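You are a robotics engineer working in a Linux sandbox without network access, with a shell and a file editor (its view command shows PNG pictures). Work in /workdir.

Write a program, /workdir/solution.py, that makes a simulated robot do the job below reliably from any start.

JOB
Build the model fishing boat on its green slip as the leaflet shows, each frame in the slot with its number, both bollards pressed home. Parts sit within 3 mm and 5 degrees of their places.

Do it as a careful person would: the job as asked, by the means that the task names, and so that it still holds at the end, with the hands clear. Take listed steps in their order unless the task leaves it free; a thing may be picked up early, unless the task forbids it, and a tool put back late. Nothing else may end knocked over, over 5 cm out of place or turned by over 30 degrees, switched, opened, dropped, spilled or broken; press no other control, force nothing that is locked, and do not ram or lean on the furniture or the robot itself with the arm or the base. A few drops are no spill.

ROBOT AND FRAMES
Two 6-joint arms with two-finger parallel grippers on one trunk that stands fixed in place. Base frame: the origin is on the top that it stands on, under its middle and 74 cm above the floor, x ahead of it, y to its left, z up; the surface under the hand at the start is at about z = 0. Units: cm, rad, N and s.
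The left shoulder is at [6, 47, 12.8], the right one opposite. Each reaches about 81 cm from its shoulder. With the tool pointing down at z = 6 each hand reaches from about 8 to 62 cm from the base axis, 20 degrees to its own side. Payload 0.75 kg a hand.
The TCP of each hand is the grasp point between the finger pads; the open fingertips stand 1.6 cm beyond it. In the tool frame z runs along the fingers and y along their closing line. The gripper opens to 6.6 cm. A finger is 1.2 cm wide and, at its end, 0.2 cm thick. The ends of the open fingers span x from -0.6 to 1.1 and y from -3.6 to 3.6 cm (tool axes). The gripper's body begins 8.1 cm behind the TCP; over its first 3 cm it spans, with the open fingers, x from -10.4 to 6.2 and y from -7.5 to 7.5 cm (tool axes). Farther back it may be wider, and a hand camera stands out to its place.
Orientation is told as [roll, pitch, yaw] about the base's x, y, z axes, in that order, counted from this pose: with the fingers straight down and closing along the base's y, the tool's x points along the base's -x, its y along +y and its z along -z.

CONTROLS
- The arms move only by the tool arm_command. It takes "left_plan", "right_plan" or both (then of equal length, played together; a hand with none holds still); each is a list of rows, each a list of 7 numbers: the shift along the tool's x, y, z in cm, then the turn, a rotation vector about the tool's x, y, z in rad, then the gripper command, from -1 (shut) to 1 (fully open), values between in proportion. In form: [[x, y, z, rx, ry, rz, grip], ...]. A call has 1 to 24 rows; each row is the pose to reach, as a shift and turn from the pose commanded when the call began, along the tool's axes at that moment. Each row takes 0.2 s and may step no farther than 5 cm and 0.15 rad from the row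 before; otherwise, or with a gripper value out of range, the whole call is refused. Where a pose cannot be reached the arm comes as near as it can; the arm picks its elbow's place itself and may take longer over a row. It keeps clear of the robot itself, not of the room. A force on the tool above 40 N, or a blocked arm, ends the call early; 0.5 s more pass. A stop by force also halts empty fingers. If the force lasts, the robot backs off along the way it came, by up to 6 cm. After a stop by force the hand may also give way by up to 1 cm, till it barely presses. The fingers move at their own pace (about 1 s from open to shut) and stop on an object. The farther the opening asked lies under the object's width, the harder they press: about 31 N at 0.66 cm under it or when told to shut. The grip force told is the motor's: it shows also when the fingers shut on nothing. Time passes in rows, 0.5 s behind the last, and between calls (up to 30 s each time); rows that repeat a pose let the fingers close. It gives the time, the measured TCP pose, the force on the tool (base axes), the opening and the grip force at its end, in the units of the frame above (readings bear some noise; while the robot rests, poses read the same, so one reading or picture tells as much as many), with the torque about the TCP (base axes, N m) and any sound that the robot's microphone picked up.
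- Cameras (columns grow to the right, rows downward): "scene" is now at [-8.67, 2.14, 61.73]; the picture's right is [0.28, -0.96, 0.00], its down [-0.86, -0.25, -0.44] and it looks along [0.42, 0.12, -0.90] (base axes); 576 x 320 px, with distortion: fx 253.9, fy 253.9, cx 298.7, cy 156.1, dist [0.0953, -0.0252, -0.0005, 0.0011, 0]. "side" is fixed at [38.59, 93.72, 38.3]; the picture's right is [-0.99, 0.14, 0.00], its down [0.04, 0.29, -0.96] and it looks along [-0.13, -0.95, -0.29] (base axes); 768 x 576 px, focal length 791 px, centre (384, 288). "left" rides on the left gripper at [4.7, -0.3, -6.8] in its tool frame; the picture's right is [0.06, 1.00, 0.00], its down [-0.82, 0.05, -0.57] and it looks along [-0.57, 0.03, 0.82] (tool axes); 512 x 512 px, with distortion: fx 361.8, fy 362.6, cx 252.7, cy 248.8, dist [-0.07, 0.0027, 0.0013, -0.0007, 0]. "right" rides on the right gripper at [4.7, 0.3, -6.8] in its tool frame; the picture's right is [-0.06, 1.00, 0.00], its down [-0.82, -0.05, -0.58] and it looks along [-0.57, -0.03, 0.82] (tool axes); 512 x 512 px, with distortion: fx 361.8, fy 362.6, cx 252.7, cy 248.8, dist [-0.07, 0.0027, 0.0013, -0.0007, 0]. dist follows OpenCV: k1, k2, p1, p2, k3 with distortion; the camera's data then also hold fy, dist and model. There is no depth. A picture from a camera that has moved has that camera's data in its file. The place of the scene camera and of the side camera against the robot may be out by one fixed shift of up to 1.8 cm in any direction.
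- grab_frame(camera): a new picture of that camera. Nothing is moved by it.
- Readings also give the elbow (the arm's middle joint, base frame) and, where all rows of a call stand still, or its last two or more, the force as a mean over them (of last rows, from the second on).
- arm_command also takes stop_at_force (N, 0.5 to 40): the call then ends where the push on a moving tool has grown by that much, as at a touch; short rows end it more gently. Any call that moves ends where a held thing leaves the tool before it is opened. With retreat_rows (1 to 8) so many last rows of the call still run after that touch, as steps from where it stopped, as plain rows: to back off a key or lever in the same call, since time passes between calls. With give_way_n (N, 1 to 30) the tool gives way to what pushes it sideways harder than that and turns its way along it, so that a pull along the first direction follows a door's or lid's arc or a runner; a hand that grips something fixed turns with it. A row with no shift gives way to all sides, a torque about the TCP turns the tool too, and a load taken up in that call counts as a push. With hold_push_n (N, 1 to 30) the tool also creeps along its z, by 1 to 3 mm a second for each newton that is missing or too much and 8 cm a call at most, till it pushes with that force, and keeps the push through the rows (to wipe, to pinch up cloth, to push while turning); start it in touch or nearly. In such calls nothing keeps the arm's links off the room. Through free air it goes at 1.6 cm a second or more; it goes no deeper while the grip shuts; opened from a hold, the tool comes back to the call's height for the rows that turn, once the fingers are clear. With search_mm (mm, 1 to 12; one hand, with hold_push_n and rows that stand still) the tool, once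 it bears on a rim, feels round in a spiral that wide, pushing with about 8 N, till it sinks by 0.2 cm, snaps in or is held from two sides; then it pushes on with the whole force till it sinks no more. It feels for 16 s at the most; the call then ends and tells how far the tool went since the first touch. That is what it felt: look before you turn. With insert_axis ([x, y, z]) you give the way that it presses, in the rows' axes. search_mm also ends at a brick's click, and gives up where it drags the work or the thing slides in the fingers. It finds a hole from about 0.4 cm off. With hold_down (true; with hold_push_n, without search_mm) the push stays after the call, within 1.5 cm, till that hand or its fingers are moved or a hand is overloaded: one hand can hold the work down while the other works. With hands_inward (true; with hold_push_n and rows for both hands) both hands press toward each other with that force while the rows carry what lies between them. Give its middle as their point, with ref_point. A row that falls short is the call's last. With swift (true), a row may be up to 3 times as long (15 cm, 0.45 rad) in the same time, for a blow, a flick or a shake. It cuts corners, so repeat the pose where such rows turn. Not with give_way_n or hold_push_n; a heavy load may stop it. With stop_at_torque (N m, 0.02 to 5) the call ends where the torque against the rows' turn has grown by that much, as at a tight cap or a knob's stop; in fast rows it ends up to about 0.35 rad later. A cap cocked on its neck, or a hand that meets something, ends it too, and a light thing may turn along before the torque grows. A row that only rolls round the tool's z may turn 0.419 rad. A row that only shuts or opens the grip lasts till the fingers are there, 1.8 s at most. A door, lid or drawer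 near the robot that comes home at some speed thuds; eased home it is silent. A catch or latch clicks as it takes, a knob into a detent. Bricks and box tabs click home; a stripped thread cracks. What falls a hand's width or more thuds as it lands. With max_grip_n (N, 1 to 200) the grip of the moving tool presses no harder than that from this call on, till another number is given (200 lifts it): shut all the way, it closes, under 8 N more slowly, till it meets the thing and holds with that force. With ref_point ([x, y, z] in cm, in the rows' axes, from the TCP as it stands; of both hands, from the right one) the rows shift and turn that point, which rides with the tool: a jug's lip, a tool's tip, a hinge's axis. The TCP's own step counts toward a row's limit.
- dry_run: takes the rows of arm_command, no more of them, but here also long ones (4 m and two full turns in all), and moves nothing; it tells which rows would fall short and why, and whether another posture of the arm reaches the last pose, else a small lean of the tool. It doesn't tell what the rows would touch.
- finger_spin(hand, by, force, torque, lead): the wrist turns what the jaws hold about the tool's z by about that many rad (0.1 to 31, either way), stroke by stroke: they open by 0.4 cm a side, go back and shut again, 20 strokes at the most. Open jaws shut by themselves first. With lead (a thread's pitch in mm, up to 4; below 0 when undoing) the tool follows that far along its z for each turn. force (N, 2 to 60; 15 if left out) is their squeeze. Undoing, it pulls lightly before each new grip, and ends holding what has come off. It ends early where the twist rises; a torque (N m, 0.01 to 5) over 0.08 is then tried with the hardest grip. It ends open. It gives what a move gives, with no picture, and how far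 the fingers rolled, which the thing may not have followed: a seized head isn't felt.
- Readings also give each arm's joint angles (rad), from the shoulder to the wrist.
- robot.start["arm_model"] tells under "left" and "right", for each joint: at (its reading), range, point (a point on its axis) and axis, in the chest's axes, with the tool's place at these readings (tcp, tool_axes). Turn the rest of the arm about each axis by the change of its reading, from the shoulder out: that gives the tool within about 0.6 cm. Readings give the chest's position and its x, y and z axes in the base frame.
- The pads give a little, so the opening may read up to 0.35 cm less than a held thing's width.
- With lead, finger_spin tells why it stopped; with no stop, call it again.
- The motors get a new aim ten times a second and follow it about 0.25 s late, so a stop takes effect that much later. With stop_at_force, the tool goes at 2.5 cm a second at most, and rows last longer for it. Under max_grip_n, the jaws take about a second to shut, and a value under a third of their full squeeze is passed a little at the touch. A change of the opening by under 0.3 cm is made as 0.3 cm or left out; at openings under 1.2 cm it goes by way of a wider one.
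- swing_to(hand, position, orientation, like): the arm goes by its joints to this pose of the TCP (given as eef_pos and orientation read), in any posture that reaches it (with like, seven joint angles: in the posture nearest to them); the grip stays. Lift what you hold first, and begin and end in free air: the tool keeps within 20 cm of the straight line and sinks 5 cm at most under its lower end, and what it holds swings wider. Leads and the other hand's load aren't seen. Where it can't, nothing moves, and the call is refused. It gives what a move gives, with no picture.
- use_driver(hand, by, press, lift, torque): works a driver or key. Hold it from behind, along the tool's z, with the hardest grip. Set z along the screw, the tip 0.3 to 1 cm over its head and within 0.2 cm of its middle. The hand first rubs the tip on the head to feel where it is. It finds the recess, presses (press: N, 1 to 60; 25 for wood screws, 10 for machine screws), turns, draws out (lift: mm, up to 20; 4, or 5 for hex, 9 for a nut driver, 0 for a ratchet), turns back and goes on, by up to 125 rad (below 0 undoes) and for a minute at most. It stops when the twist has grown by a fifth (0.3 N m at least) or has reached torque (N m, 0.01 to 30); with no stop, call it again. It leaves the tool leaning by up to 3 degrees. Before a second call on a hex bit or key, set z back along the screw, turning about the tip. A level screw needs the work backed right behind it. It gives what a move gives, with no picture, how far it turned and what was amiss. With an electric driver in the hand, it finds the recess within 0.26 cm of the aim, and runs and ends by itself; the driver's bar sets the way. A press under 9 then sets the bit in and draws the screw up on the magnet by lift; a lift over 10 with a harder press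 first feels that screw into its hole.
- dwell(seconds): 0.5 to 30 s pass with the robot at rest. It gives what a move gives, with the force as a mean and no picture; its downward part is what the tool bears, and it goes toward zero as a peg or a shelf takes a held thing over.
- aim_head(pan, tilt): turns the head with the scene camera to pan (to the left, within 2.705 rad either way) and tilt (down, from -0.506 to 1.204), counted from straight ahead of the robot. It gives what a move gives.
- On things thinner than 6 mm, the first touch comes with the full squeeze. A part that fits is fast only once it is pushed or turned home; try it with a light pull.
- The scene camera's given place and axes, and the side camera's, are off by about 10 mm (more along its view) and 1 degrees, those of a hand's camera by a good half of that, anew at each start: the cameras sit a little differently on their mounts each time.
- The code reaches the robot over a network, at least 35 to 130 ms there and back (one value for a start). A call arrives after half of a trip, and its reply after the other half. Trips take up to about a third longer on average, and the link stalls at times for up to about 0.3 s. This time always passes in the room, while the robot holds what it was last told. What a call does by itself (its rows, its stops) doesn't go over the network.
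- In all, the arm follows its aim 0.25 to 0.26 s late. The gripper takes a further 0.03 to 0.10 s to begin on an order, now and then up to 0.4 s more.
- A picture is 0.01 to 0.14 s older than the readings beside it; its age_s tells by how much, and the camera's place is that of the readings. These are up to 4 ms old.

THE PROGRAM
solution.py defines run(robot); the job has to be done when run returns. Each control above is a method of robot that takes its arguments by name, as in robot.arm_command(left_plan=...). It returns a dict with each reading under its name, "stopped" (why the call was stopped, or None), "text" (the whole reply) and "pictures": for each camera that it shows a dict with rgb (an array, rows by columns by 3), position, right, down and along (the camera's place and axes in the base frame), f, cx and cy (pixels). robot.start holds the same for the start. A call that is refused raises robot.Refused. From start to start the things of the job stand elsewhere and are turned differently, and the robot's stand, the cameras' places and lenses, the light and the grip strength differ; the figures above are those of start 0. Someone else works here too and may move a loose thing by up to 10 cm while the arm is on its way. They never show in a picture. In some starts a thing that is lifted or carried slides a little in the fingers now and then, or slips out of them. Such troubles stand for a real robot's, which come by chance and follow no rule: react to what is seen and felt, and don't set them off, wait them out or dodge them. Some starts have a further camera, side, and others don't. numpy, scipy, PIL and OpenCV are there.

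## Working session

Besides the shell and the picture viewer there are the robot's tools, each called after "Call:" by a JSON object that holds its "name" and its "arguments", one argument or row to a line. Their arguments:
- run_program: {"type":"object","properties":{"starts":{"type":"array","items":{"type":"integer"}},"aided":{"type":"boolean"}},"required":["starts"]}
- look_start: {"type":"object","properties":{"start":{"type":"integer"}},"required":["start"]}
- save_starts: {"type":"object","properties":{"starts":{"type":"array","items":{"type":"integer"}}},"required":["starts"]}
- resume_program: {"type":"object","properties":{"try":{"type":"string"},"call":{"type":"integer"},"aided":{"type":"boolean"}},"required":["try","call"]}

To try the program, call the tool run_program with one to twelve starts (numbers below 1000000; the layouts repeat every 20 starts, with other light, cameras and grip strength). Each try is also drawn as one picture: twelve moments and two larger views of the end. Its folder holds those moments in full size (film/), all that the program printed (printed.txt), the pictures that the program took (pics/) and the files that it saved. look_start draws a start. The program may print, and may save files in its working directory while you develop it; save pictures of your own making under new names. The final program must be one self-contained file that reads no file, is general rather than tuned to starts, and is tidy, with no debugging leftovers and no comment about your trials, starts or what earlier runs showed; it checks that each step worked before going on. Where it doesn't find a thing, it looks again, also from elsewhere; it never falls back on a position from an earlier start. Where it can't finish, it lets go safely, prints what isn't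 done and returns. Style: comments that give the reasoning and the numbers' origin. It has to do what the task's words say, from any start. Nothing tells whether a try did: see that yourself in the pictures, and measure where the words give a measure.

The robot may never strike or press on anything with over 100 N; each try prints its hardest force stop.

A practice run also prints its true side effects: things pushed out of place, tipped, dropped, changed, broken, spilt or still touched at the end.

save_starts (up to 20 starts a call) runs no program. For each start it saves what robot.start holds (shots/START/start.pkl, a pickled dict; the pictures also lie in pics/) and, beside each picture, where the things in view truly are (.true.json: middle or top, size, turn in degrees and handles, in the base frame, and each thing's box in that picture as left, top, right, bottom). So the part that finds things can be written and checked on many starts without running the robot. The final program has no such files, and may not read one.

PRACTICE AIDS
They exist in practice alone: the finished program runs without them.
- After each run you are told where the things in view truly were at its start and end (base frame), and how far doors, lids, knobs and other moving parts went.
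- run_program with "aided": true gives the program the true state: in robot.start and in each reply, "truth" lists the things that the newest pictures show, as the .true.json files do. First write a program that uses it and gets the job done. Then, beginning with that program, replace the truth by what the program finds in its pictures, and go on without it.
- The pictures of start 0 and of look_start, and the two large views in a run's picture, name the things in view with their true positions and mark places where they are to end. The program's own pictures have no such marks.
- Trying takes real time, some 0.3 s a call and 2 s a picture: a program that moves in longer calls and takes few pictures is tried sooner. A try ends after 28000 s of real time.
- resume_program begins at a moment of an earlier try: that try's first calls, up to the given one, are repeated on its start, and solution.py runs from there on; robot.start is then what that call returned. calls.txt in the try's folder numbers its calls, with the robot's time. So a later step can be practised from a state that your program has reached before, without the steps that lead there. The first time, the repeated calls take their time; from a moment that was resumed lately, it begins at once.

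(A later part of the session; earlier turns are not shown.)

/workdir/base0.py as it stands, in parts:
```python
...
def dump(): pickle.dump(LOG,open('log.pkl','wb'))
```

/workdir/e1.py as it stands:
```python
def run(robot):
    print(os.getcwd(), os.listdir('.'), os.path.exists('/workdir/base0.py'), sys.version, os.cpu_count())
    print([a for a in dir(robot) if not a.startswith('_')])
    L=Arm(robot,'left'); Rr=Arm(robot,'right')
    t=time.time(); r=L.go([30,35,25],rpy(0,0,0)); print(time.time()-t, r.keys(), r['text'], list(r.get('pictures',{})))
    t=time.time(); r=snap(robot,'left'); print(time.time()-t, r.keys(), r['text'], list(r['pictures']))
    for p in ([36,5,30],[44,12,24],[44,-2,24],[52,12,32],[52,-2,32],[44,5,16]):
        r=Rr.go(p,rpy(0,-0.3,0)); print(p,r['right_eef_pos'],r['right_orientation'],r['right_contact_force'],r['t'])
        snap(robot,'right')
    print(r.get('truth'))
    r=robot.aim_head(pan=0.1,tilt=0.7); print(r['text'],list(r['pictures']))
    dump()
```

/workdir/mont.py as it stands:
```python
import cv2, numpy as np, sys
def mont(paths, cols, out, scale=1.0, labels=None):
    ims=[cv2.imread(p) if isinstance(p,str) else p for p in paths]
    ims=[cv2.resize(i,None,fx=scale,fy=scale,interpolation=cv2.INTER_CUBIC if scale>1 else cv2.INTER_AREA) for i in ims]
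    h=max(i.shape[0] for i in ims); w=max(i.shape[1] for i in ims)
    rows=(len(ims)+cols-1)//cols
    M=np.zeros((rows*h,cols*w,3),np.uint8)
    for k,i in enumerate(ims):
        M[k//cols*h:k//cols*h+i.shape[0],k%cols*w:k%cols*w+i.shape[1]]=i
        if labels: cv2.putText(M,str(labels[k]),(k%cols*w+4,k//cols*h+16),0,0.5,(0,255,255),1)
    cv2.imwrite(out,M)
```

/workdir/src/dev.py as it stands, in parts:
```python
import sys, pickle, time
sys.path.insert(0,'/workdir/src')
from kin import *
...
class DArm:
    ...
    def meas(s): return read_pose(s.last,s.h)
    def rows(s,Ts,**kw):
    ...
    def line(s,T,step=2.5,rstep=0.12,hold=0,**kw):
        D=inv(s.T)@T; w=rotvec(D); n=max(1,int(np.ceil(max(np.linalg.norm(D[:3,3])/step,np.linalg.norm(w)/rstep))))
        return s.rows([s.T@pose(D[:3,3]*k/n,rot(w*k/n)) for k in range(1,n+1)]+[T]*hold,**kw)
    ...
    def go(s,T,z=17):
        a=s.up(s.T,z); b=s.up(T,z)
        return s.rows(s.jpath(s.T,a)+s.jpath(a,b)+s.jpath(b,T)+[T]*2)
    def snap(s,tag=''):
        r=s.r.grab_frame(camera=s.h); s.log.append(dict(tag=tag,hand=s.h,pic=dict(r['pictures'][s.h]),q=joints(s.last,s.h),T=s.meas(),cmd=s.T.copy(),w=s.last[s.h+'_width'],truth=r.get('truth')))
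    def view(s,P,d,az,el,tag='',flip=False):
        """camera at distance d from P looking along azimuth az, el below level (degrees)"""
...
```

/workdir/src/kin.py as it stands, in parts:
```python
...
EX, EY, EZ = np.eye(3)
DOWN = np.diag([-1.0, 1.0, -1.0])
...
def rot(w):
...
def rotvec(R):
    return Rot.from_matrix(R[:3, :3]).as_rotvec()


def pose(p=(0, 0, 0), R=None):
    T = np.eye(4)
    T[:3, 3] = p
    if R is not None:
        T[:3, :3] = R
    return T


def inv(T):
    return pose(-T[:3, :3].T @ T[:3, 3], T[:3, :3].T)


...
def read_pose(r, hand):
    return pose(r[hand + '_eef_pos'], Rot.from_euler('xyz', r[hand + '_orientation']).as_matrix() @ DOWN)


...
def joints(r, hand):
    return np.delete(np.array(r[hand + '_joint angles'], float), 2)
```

```bash
cd /workdir; cat > ortho.py <<'EOF'
import sys,pickle,cv2,numpy as np
sys.path.insert(0,'src')
from kin import *
def proj(p,C,P):
    Q=(P-C[:3,3])@C[:3,:3]; x=Q[...,0]/Q[...,2]; y=Q[...,1]/Q[...,2]; r2=x*x+y*y; k=p['dist']; f=1+k[0]*r2+k[1]*r2*r2
    u=p['f']*(x*f+2*k[2]*x*y+k[3]*(r2+2*x*x))+p['cx']; v=p['fy']*(y*f+k[2]*(r2+2*y*y)+2*k[3]*x*y)+p['cy']
    bad=(Q[...,2]<=0)|(r2>1.5); u[bad]=-9; v[bad]=-9
    return u,v
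def ortho(p,C,O,U,V,ur,vr,s=50,grid=1):
    us=np.arange(ur[0],ur[1],np.sign(ur[1]-ur[0])/s); vs=np.arange(vr[0],vr[1],np.sign(vr[1]-vr[0])/s)
    P=np.array(O)+us[None,:,None]*np.array(U)+vs[:,None,None]*np.array(V)
    u,v=proj(p,C,P); im=cv2.remap(p['rgb'][...,::-1].copy(),u.astype(np.float32),v.astype(np.float32),cv2.INTER_CUBIC)
    for a in np.arange(np.ceil(min(ur)),max(ur),grid):
        X=int(round(abs(a-ur[0])*s)); cv2.putText(im,f'{a:g}',(X-5,12),0,0.4,(0,0,255),1)
        for b in np.arange(np.ceil(min(vr)),max(vr),grid):
            Y=int(round(abs(b-vr[0])*s)); cv2.drawMarker(im,(X,Y),(255,0,0),cv2.MARKER_CROSS,5,1)
    for b in np.arange(np.ceil(min(vr)),max(vr),grid): cv2.putText(im,f'{b:g}',(0,int(abs(b-vr[0])*s)+4),0,0.4,(0,0,255),1)
    return im
EOF
python3 -c "
from ortho import *
from mont import mont
log=pickle.load(open('runs/003_start5/log.pkl','rb')); C=pickle.load(open('v/C2.pkl','rb'))
ims=[]
for a,b in ((45,15),(42,12)):
    ims.append(np.hstack([ortho(log[a]['pic'],C[a],[46.05,0,0],EY,EZ,(18,0),(11,0)),ortho(log[b]['pic'],C[b],[46.05,0,0],EY,EZ,(0,-18),(11,0))]))
ims.append(np.hstack([ortho(log[33]['pic'],C[33],[46.05,0,0],EY,EZ,(18,0),(11,0)),ortho(log[6]['pic'],C[6],[46.05,0,0],EY,EZ,(0,-18),(11,0))]))
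mont(ims,1,'v/a.png')
"
```

```text
(no output)
```

View /workdir/v/a.png

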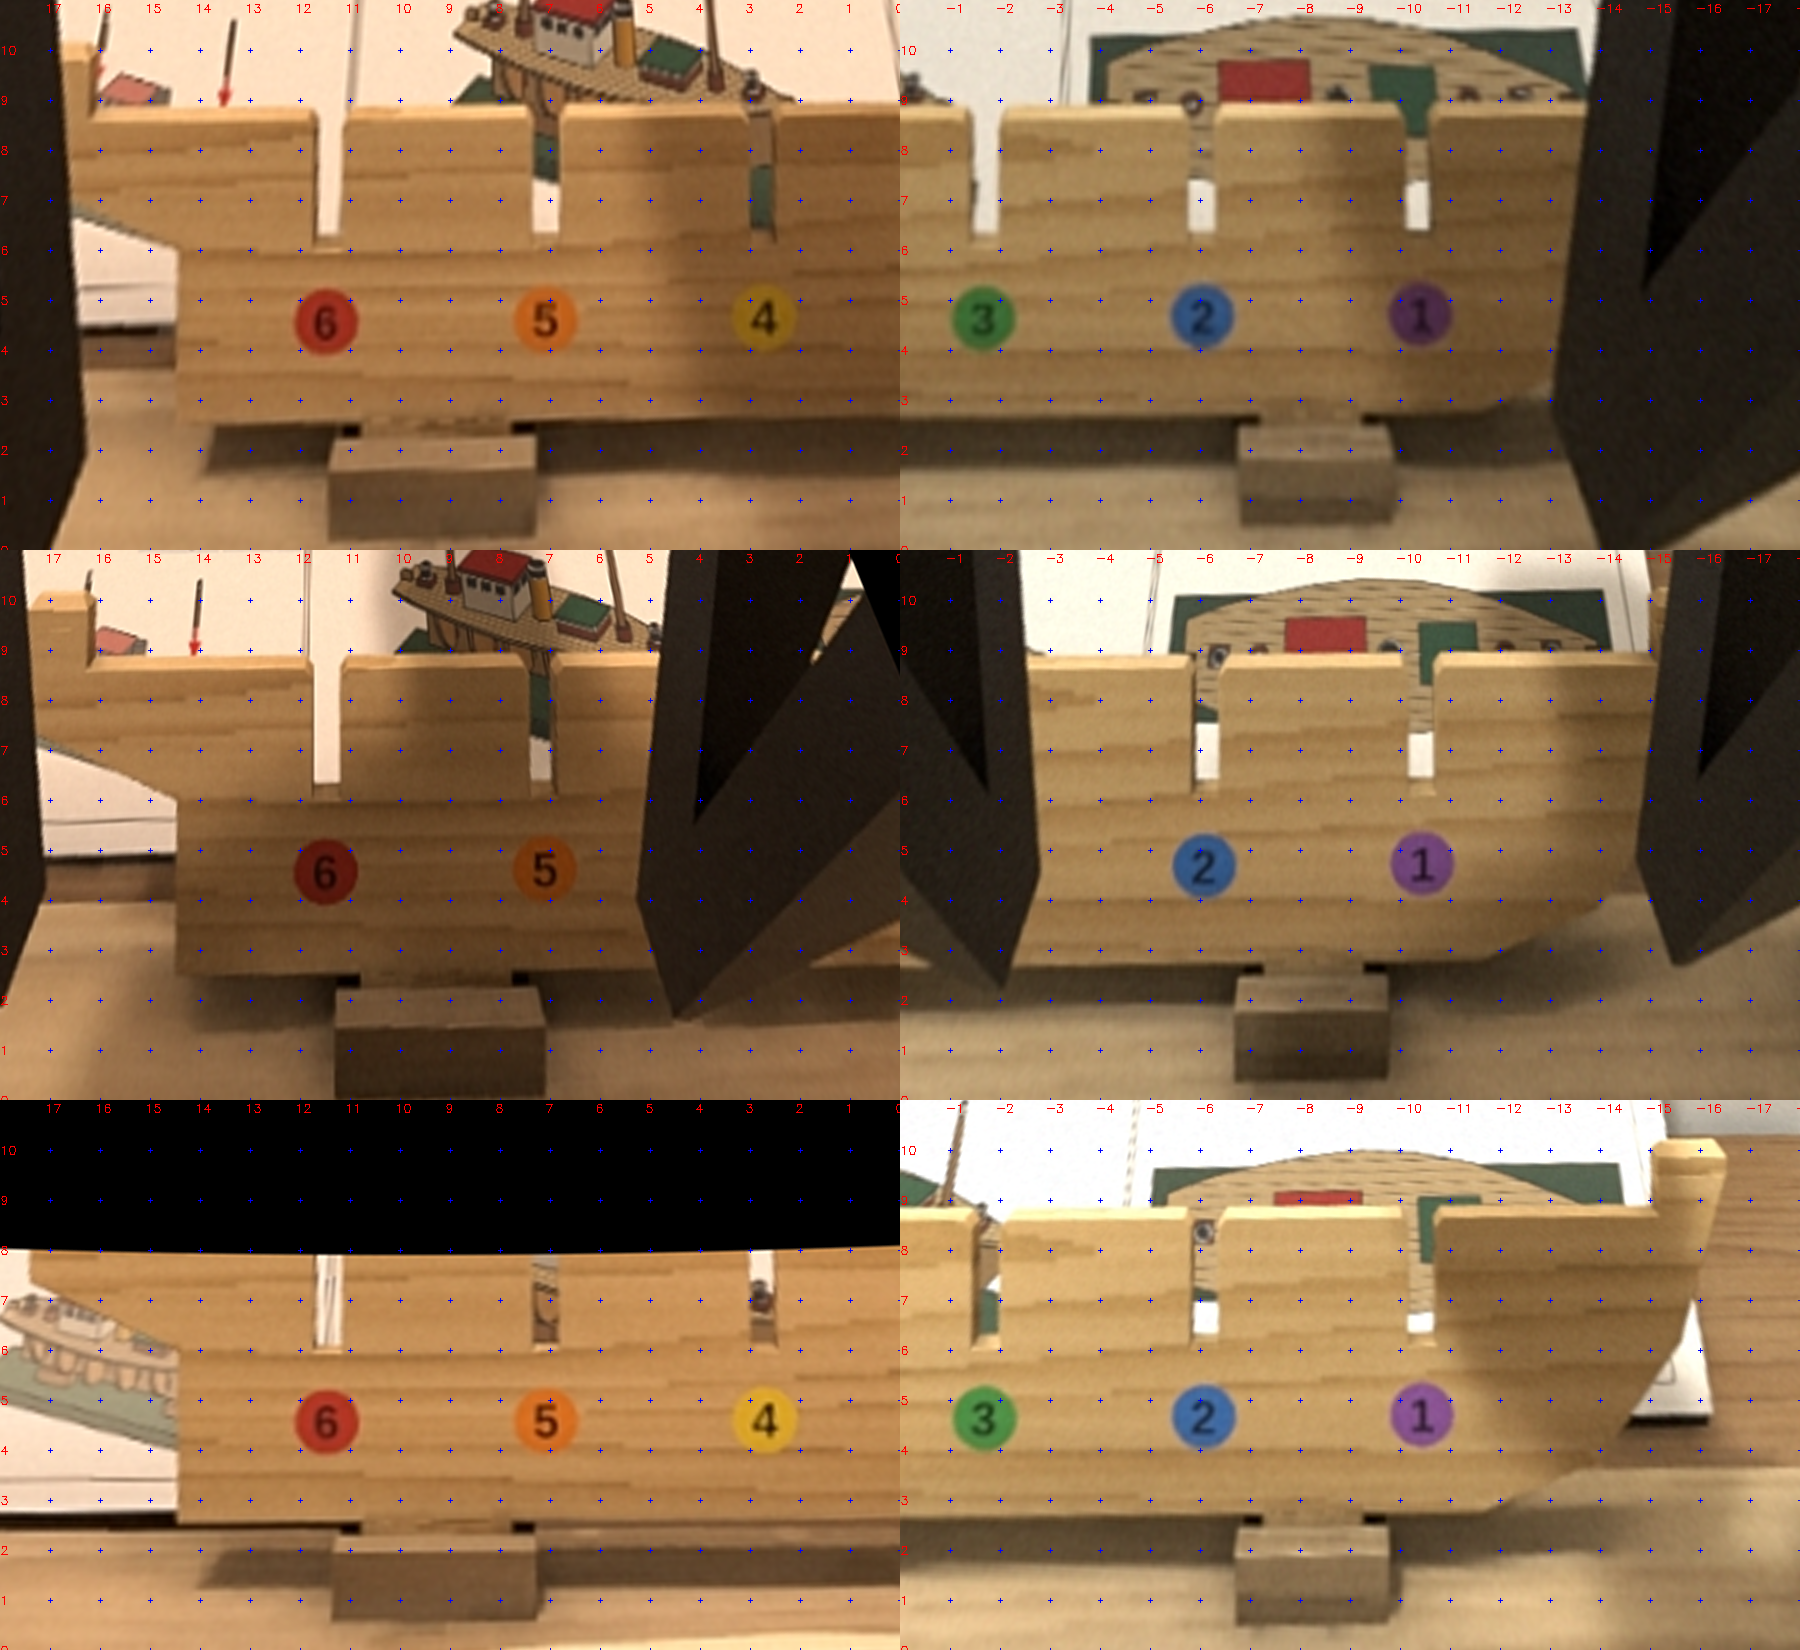

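```bash
cd /workdir; python3 -c "
from ortho import *
from mont import mont
log=pickle.load(open('runs/003_start5/log.pkl','rb')); C=pickle.load(open('v/C2.pkl','rb'))
# similarity so that the keel's dots sit at +-2.2, +-6.6, +-11 and level
C3=[]
for c in C:
    c=c.copy(); c[:3,3]=(c[:3,3]-[46,0.55,4.66])*1.006; c=pose([46,0,4.7],rot(EX*0.0065))@c; C3.append(c)
pickle.dump(C3,open('v/C3.pkl','wb')); C=C3
o=lambda k,*a,**kw:ortho(log[k]['pic'],C[k],*a,**kw)
ims=[np.hstack([o(45,[36.7,0,2.2],EY,EX,(18,0),(6,-6)),o(15,[36.7,0,2.2],EY,EX,(0,-18),(6,-6))]),np.hstack([o(38,[36.7,0,2.2],EY,EX,(18,0),(6,-6)),o(7,[36.7,0,2.2],EY,EX,(0,-18),(6,-6))]),np.hstack([o(40,[36.7,0,2.2],EY,EX,(18,0),(6,-6)),o(10,[36.7,0,2.2],EY,EX,(0,-18),(6,-6))])]
mont(ims,1,'v/a.png')
ims=[o(k,[x-0.25,33.5,0.9],EY,EZ,(6,-6),(6,-1),s=50) for k,x in ((46,20.5),(47,25.7),(48,30.9),(49,36.1),(50,41.3),(51,46.5))]
mont(ims,3,'v/b.png')
"
```

```text
(no output)
```

View /workdir/v/a.png

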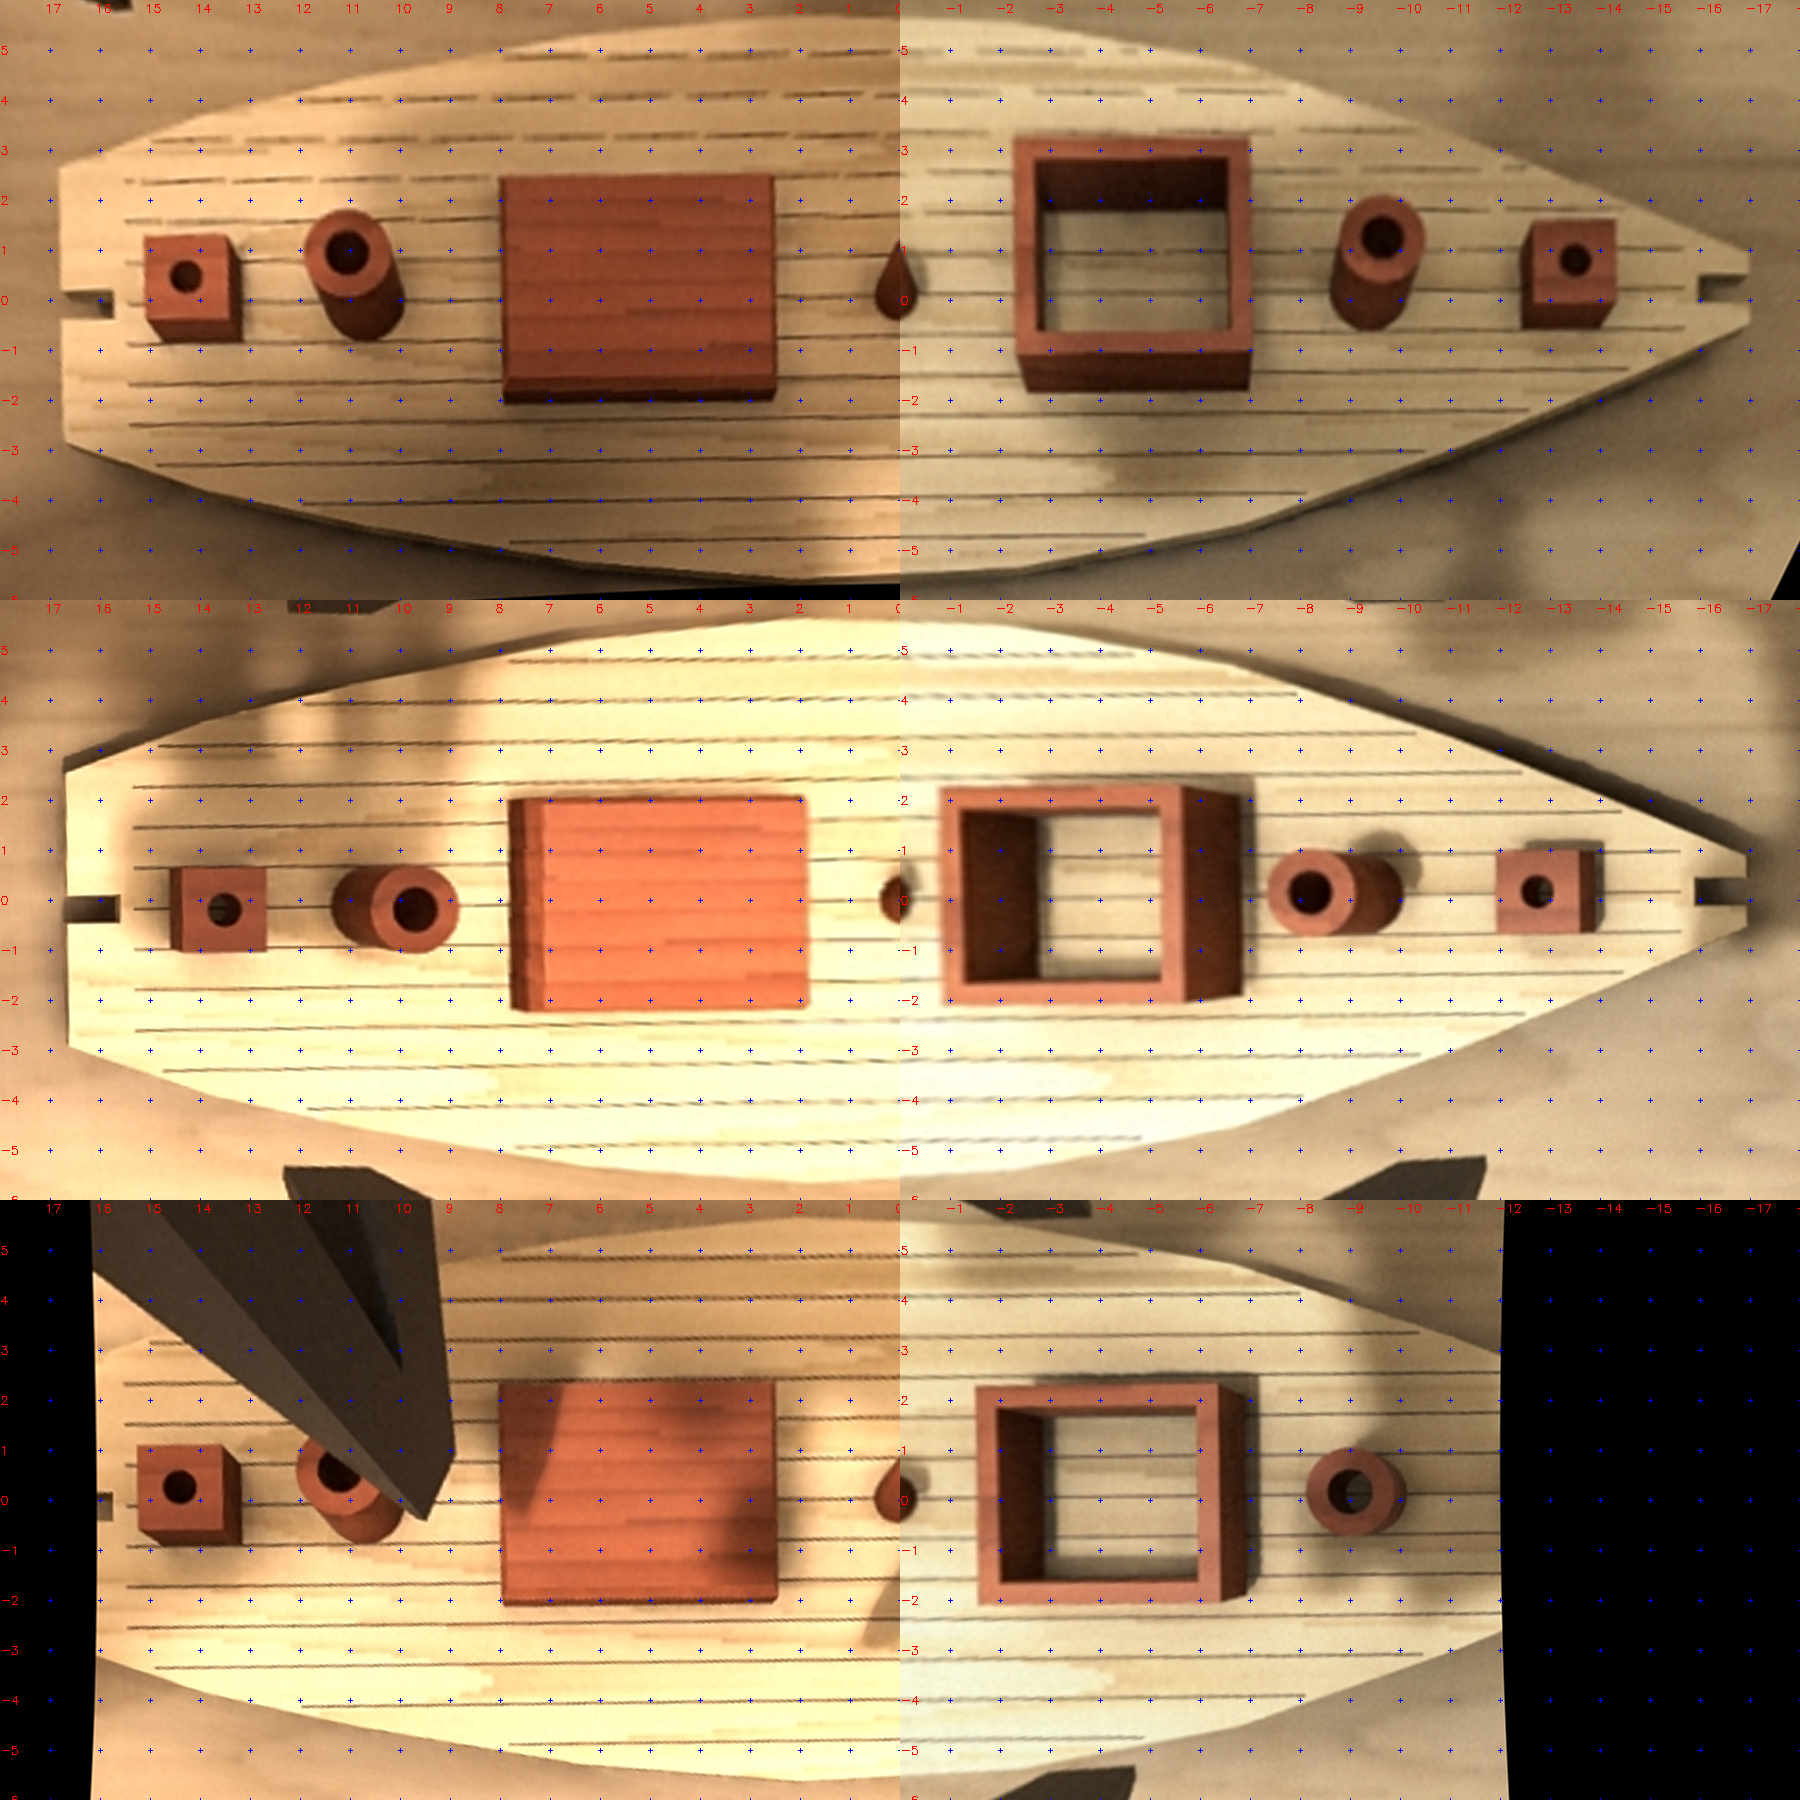

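View /workdir/v/b.png

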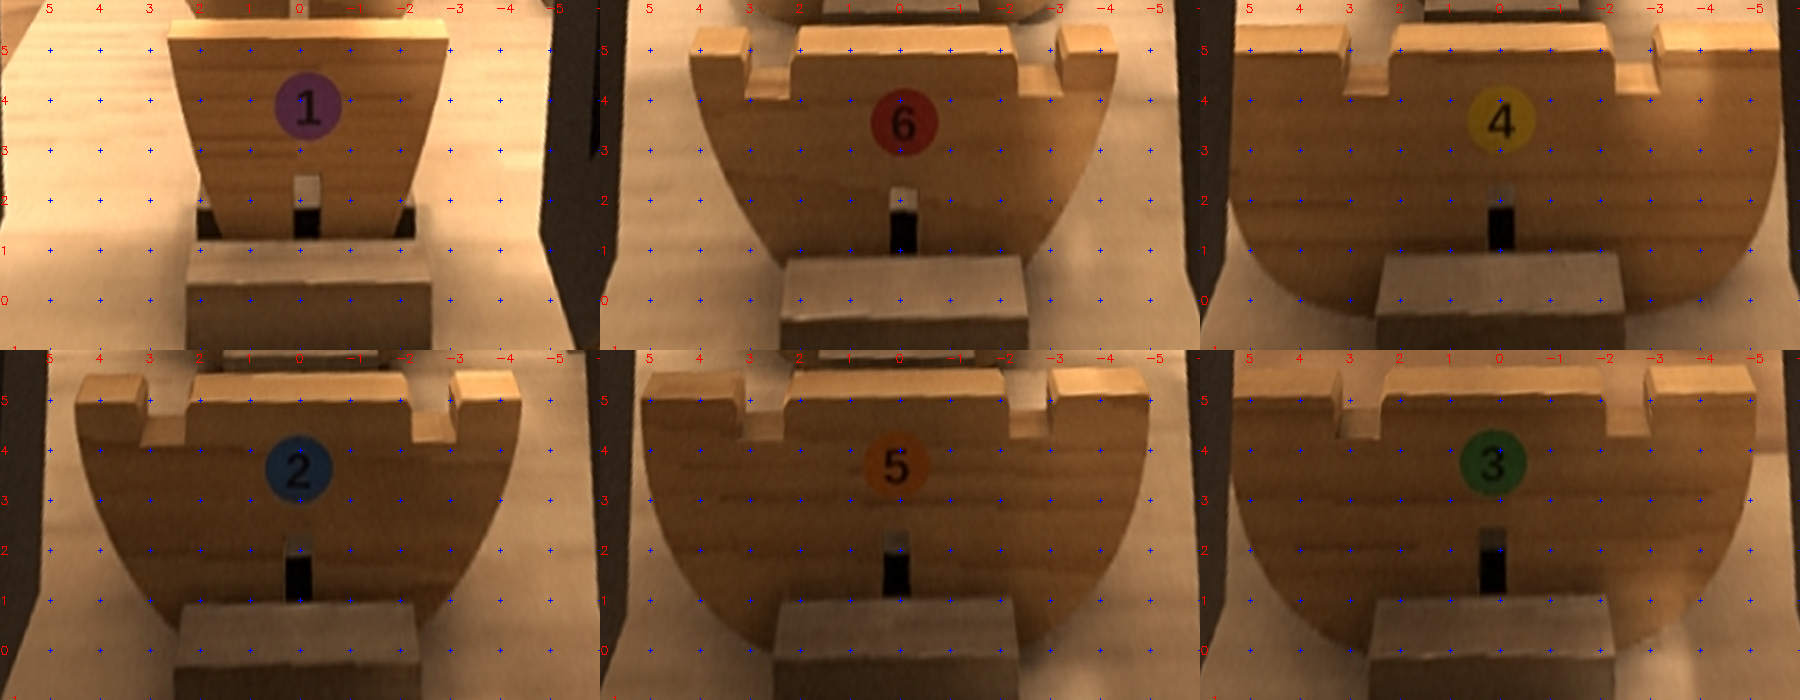

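```bash
cd /workdir; python3 -c "
from ortho import *
from mont import mont
log=pickle.load(open('runs/003_start5/log.pkl','rb')); C=pickle.load(open('v/C3.pkl','rb'))
C=[pose([36.7,0,0],rot(EZ*-0.010))@pose([-36.7,0,0])@c for c in C]; pickle.dump(C,open('v/C4.pkl','wb'))
o=lambda k,*a,**kw:ortho(log[k]['pic'],C[k],*a,**kw)
ims=[np.hstack([o(36,[0,0,z],EY,EX,(19,0),(31,18),s=40),o(3,[0,0,z],EY,EX,(0,-19),(31,18),s=40)]) for z in (2.7,)]
ims+=[np.hstack([o(34,[0,0,z],EY,EX,(19,0),(31,18),s=40),o(5,[0,0,z],EY,EX,(0,-19),(31,18),s=40)]) for z in (2.7,)]
ims+=[np.hstack([o(33,[0,0,z],EY,EX,(19,0),(31,18),s=40),o(1,[0,0,z],EY,EX,(0,-19),(31,18),s=40)]) for z in (2.7,)]
mont(ims,1,'v/a.png')
ims=[o(30,[0,0,.9],EY,EX,(-15,-45),(52,15),s=24,grid=2),o(59,[0,0,.9],EY,EX,(45,15),(52,15),s=24,grid=2),o(31,[0,0,.9],EY,EX,(-15,-45),(52,15),s=24,grid=2),o(60,[0,0,.9],EY,EX,(45,15),(52,15),s=24,grid=2)]
mont(ims,2,'v/b.png')
"
```

```text
(no output)
```

View /workdir/v/a.png

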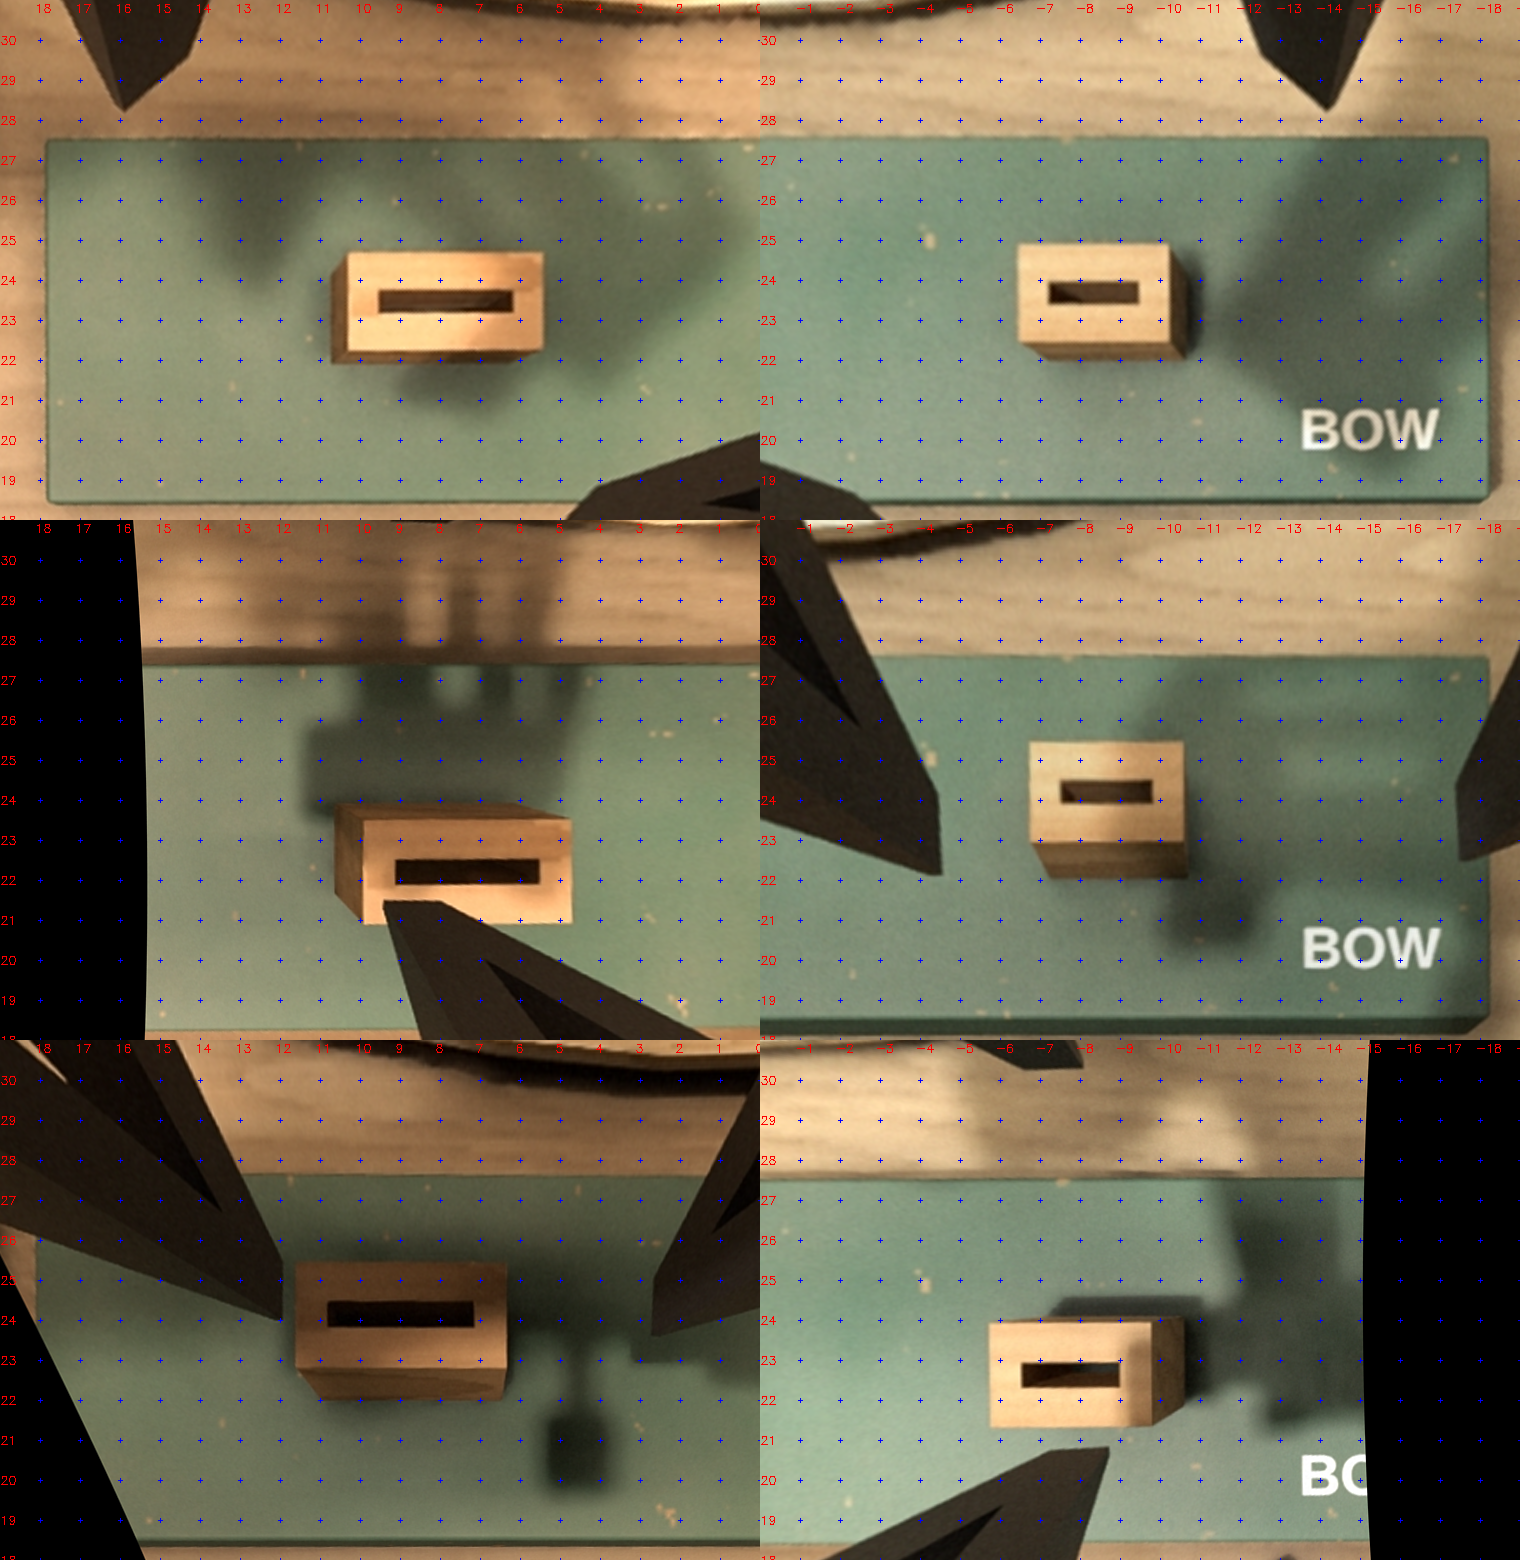

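View /workdir/v/b.png

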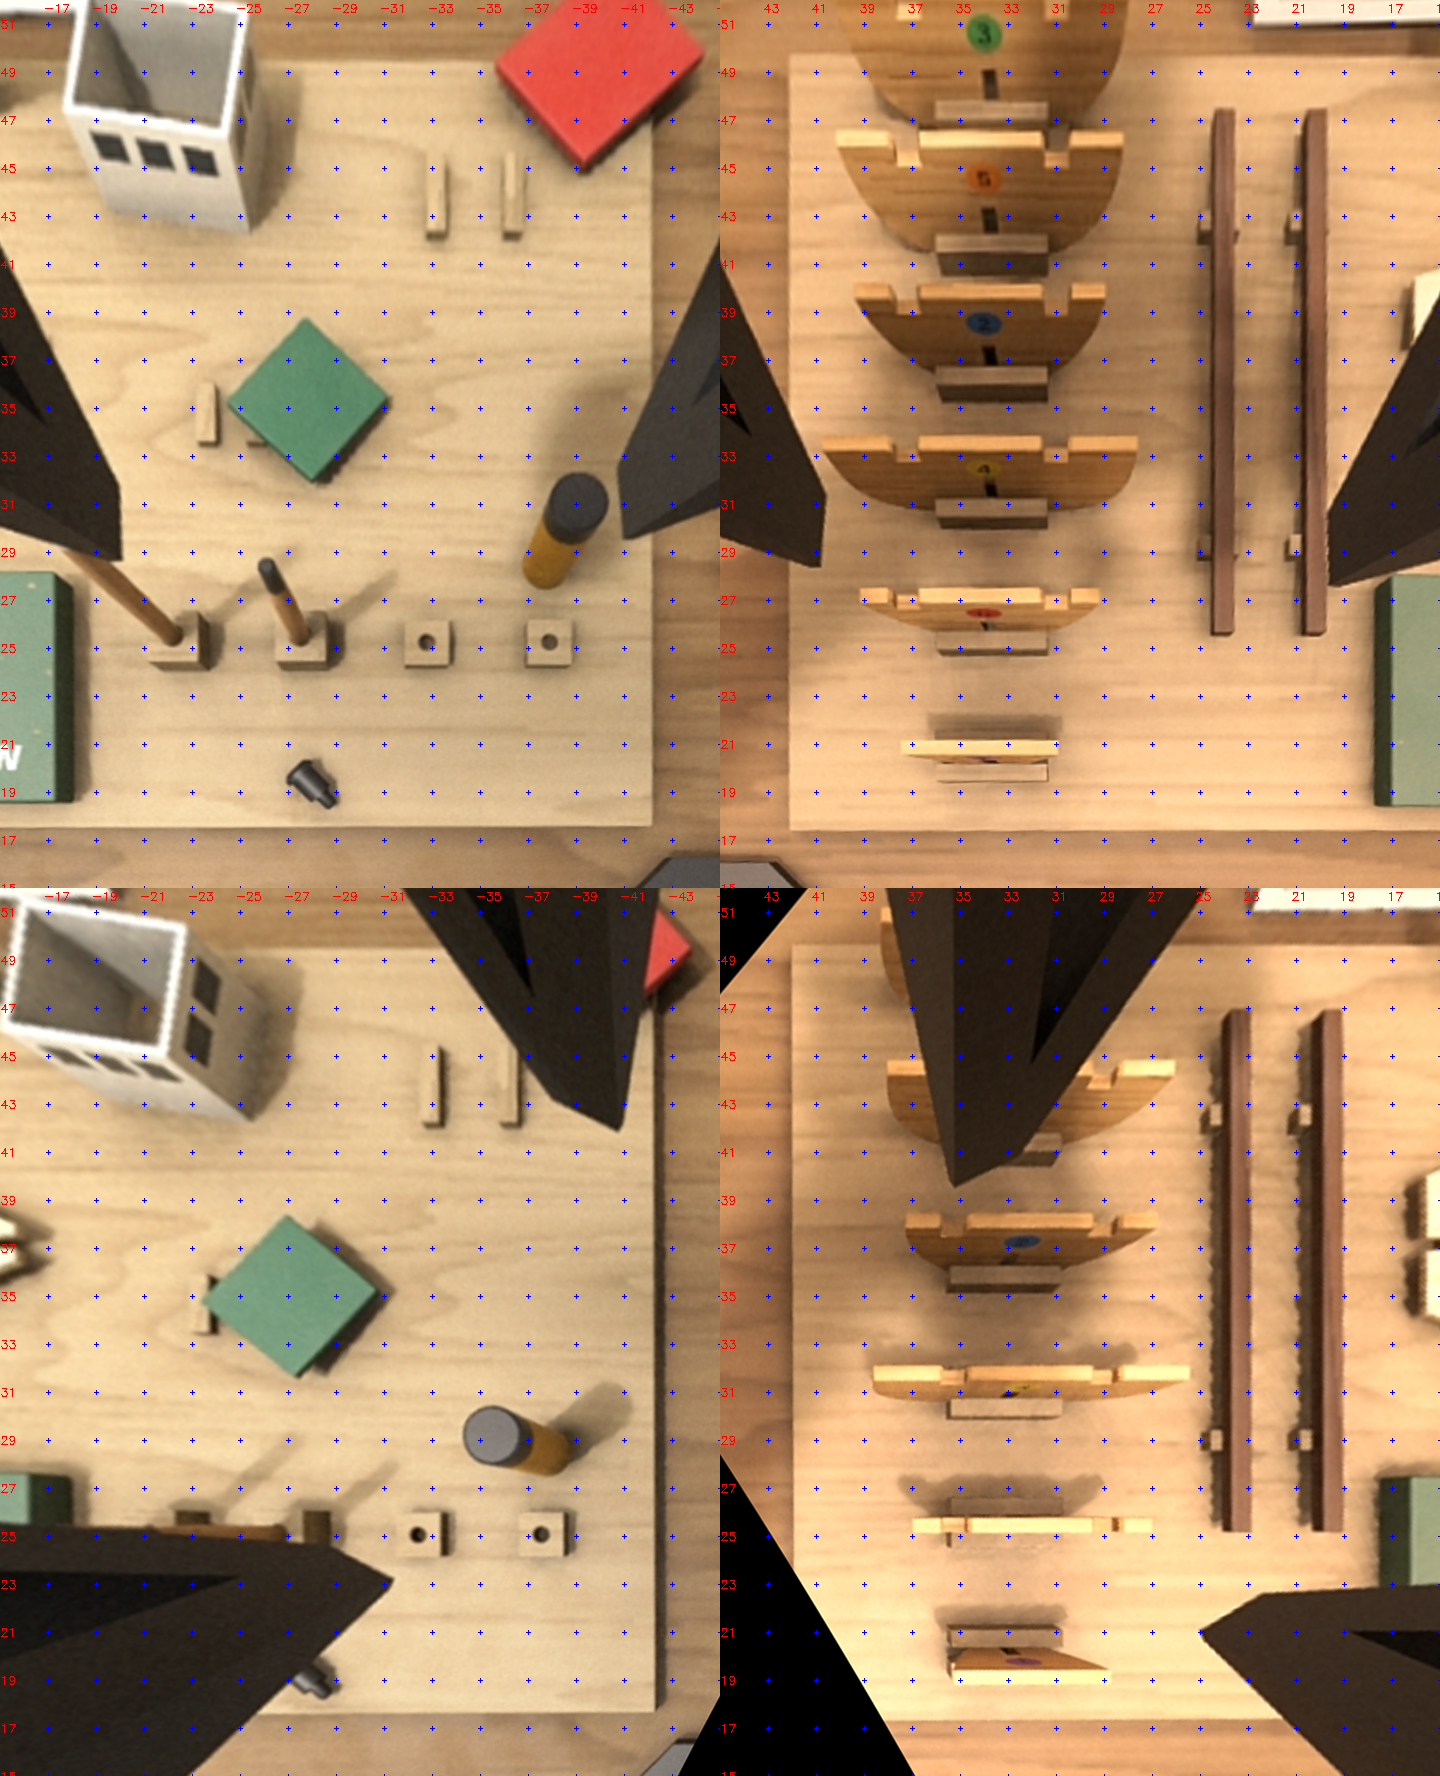

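```bash
cd /workdir; cat > solution.py <<'EOF'
import sys; sys.path.insert(0,'/workdir/src')
from dev import *
def run(robot):
    log=[]; L=DArm(robot,'left',log); R=DArm(robot,'right',log)
    L.go(pose([25,45,25],DOWN))
    # low views of the small parts
    for P,d,az,el,tag in [([48,-39,1.5],13,0,14,'roof'),([48,-39,1.5],14,45,10,'roof'),([34.5,-27.7,1.5],13,60,20,'hatch'),([19.2,-27.8,1.4],11,45,55,'boll'),([19.2,-27.8,1.4],11,130,60,'boll'),([19.2,-27.8,1.4],11,90,85,'boll'),
        ([25,-35,1.4],13,20,65,'bh'),([25,-25,3],16,0,30,'masts'),([25,-25,9],18,30,30,'masts'),([37,-14,1.5],16,80,25,'deck'),([23,-8.8,4.5],11,80,65,'block'),([37,0,3],11.5,70,55,'peg'),([37,-12,3],11.5,70,55,'pad'),([46,-16,8],12,60,40,'post')]:
        R.view(P,d,az,el,tag)
    # own fingers against the board at several openings
    for A,p in ((R,[34,-32,16]),(L,[30,14,14])):
        A.go(pose(p,DOWN))
        for g in (1,0.6,0.2,-0.2,-0.6,-0.85,-1):
            A.g=g; A.line(A.T,hold=6); A.snap('fing'); print(g,A.last[A.h+'_width'],A.last[A.h+'_finger_force'])
        A.g=1; A.line(A.T,hold=4)
    # the right gripper seen by the left camera
    for yaw in (0,45,90,135,180):
        R.go(pose([30,-8,16],rot(EZ*np.radians(yaw))@DOWN))
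        for g in ((1,-1) if yaw in(0,90) else (0,)):
            R.g=g; R.line(R.T,hold=6)
            L.view([30,-8,24],30,-90,15,'grip'); log[-1]['other']=dict(T=read_pose(L.last,'right'),q=joints(L.last,'right'),w=L.last['right_width'])
            L.view([30,-8,17],22,-80,25,'grip'); log[-1]['other']=dict(T=read_pose(L.last,'right'),q=joints(L.last,'right'),w=L.last['right_width'])
    L.go(pose([25,45,25],DOWN)); R.g=1
    # fine positioning
    T0=pose([25,-5,14],DOWN); R.go(T0)
    def rep(tag): D=R.meas()[:3,3]-R.T[:3,3]; print(tag,round(R.last['t'],1),'lag',D,np.degrees(rotvec(R.meas()@inv(R.T))),'pos',R.meas()[:3,3]-T0[:3,3],R.last['right_contact_force'])
    rep('arrive')
    for k in range(4): R.last=robot.dwell(seconds=1); rep('dwell')
    for ax in (EX,EY,EZ):
        for s in (.05,.05,.05,.05,.05,-.05,-.05,-.05,-.05,-.05,.3,-.3):
            R.line(pose(ax*s)@R.T); rep(f'{ax*s}')
        R.last=robot.dwell(seconds=3); rep('dwell')
    for ax in (EX,EY,EZ):
        for sg in (1,-1):
            R.line(pose(ax*sg*2)@T0); R.line(T0); rep(f'from {ax*sg}')
            R.rows([T0@pose(a*np.array([np.cos(k*1.6),np.sin(k*1.6),np.cos(k*2.2)]),rot(a*0.03*np.array([np.sin(k*1.9),np.cos(k*1.9),np.cos(k*2.5)]))) for k,a in enumerate(np.linspace(0.5,0,12))]); rep('  dither')
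    pickle.dump(log,open('log.pkl','wb'))
EOF
```

```text
(no output)
```

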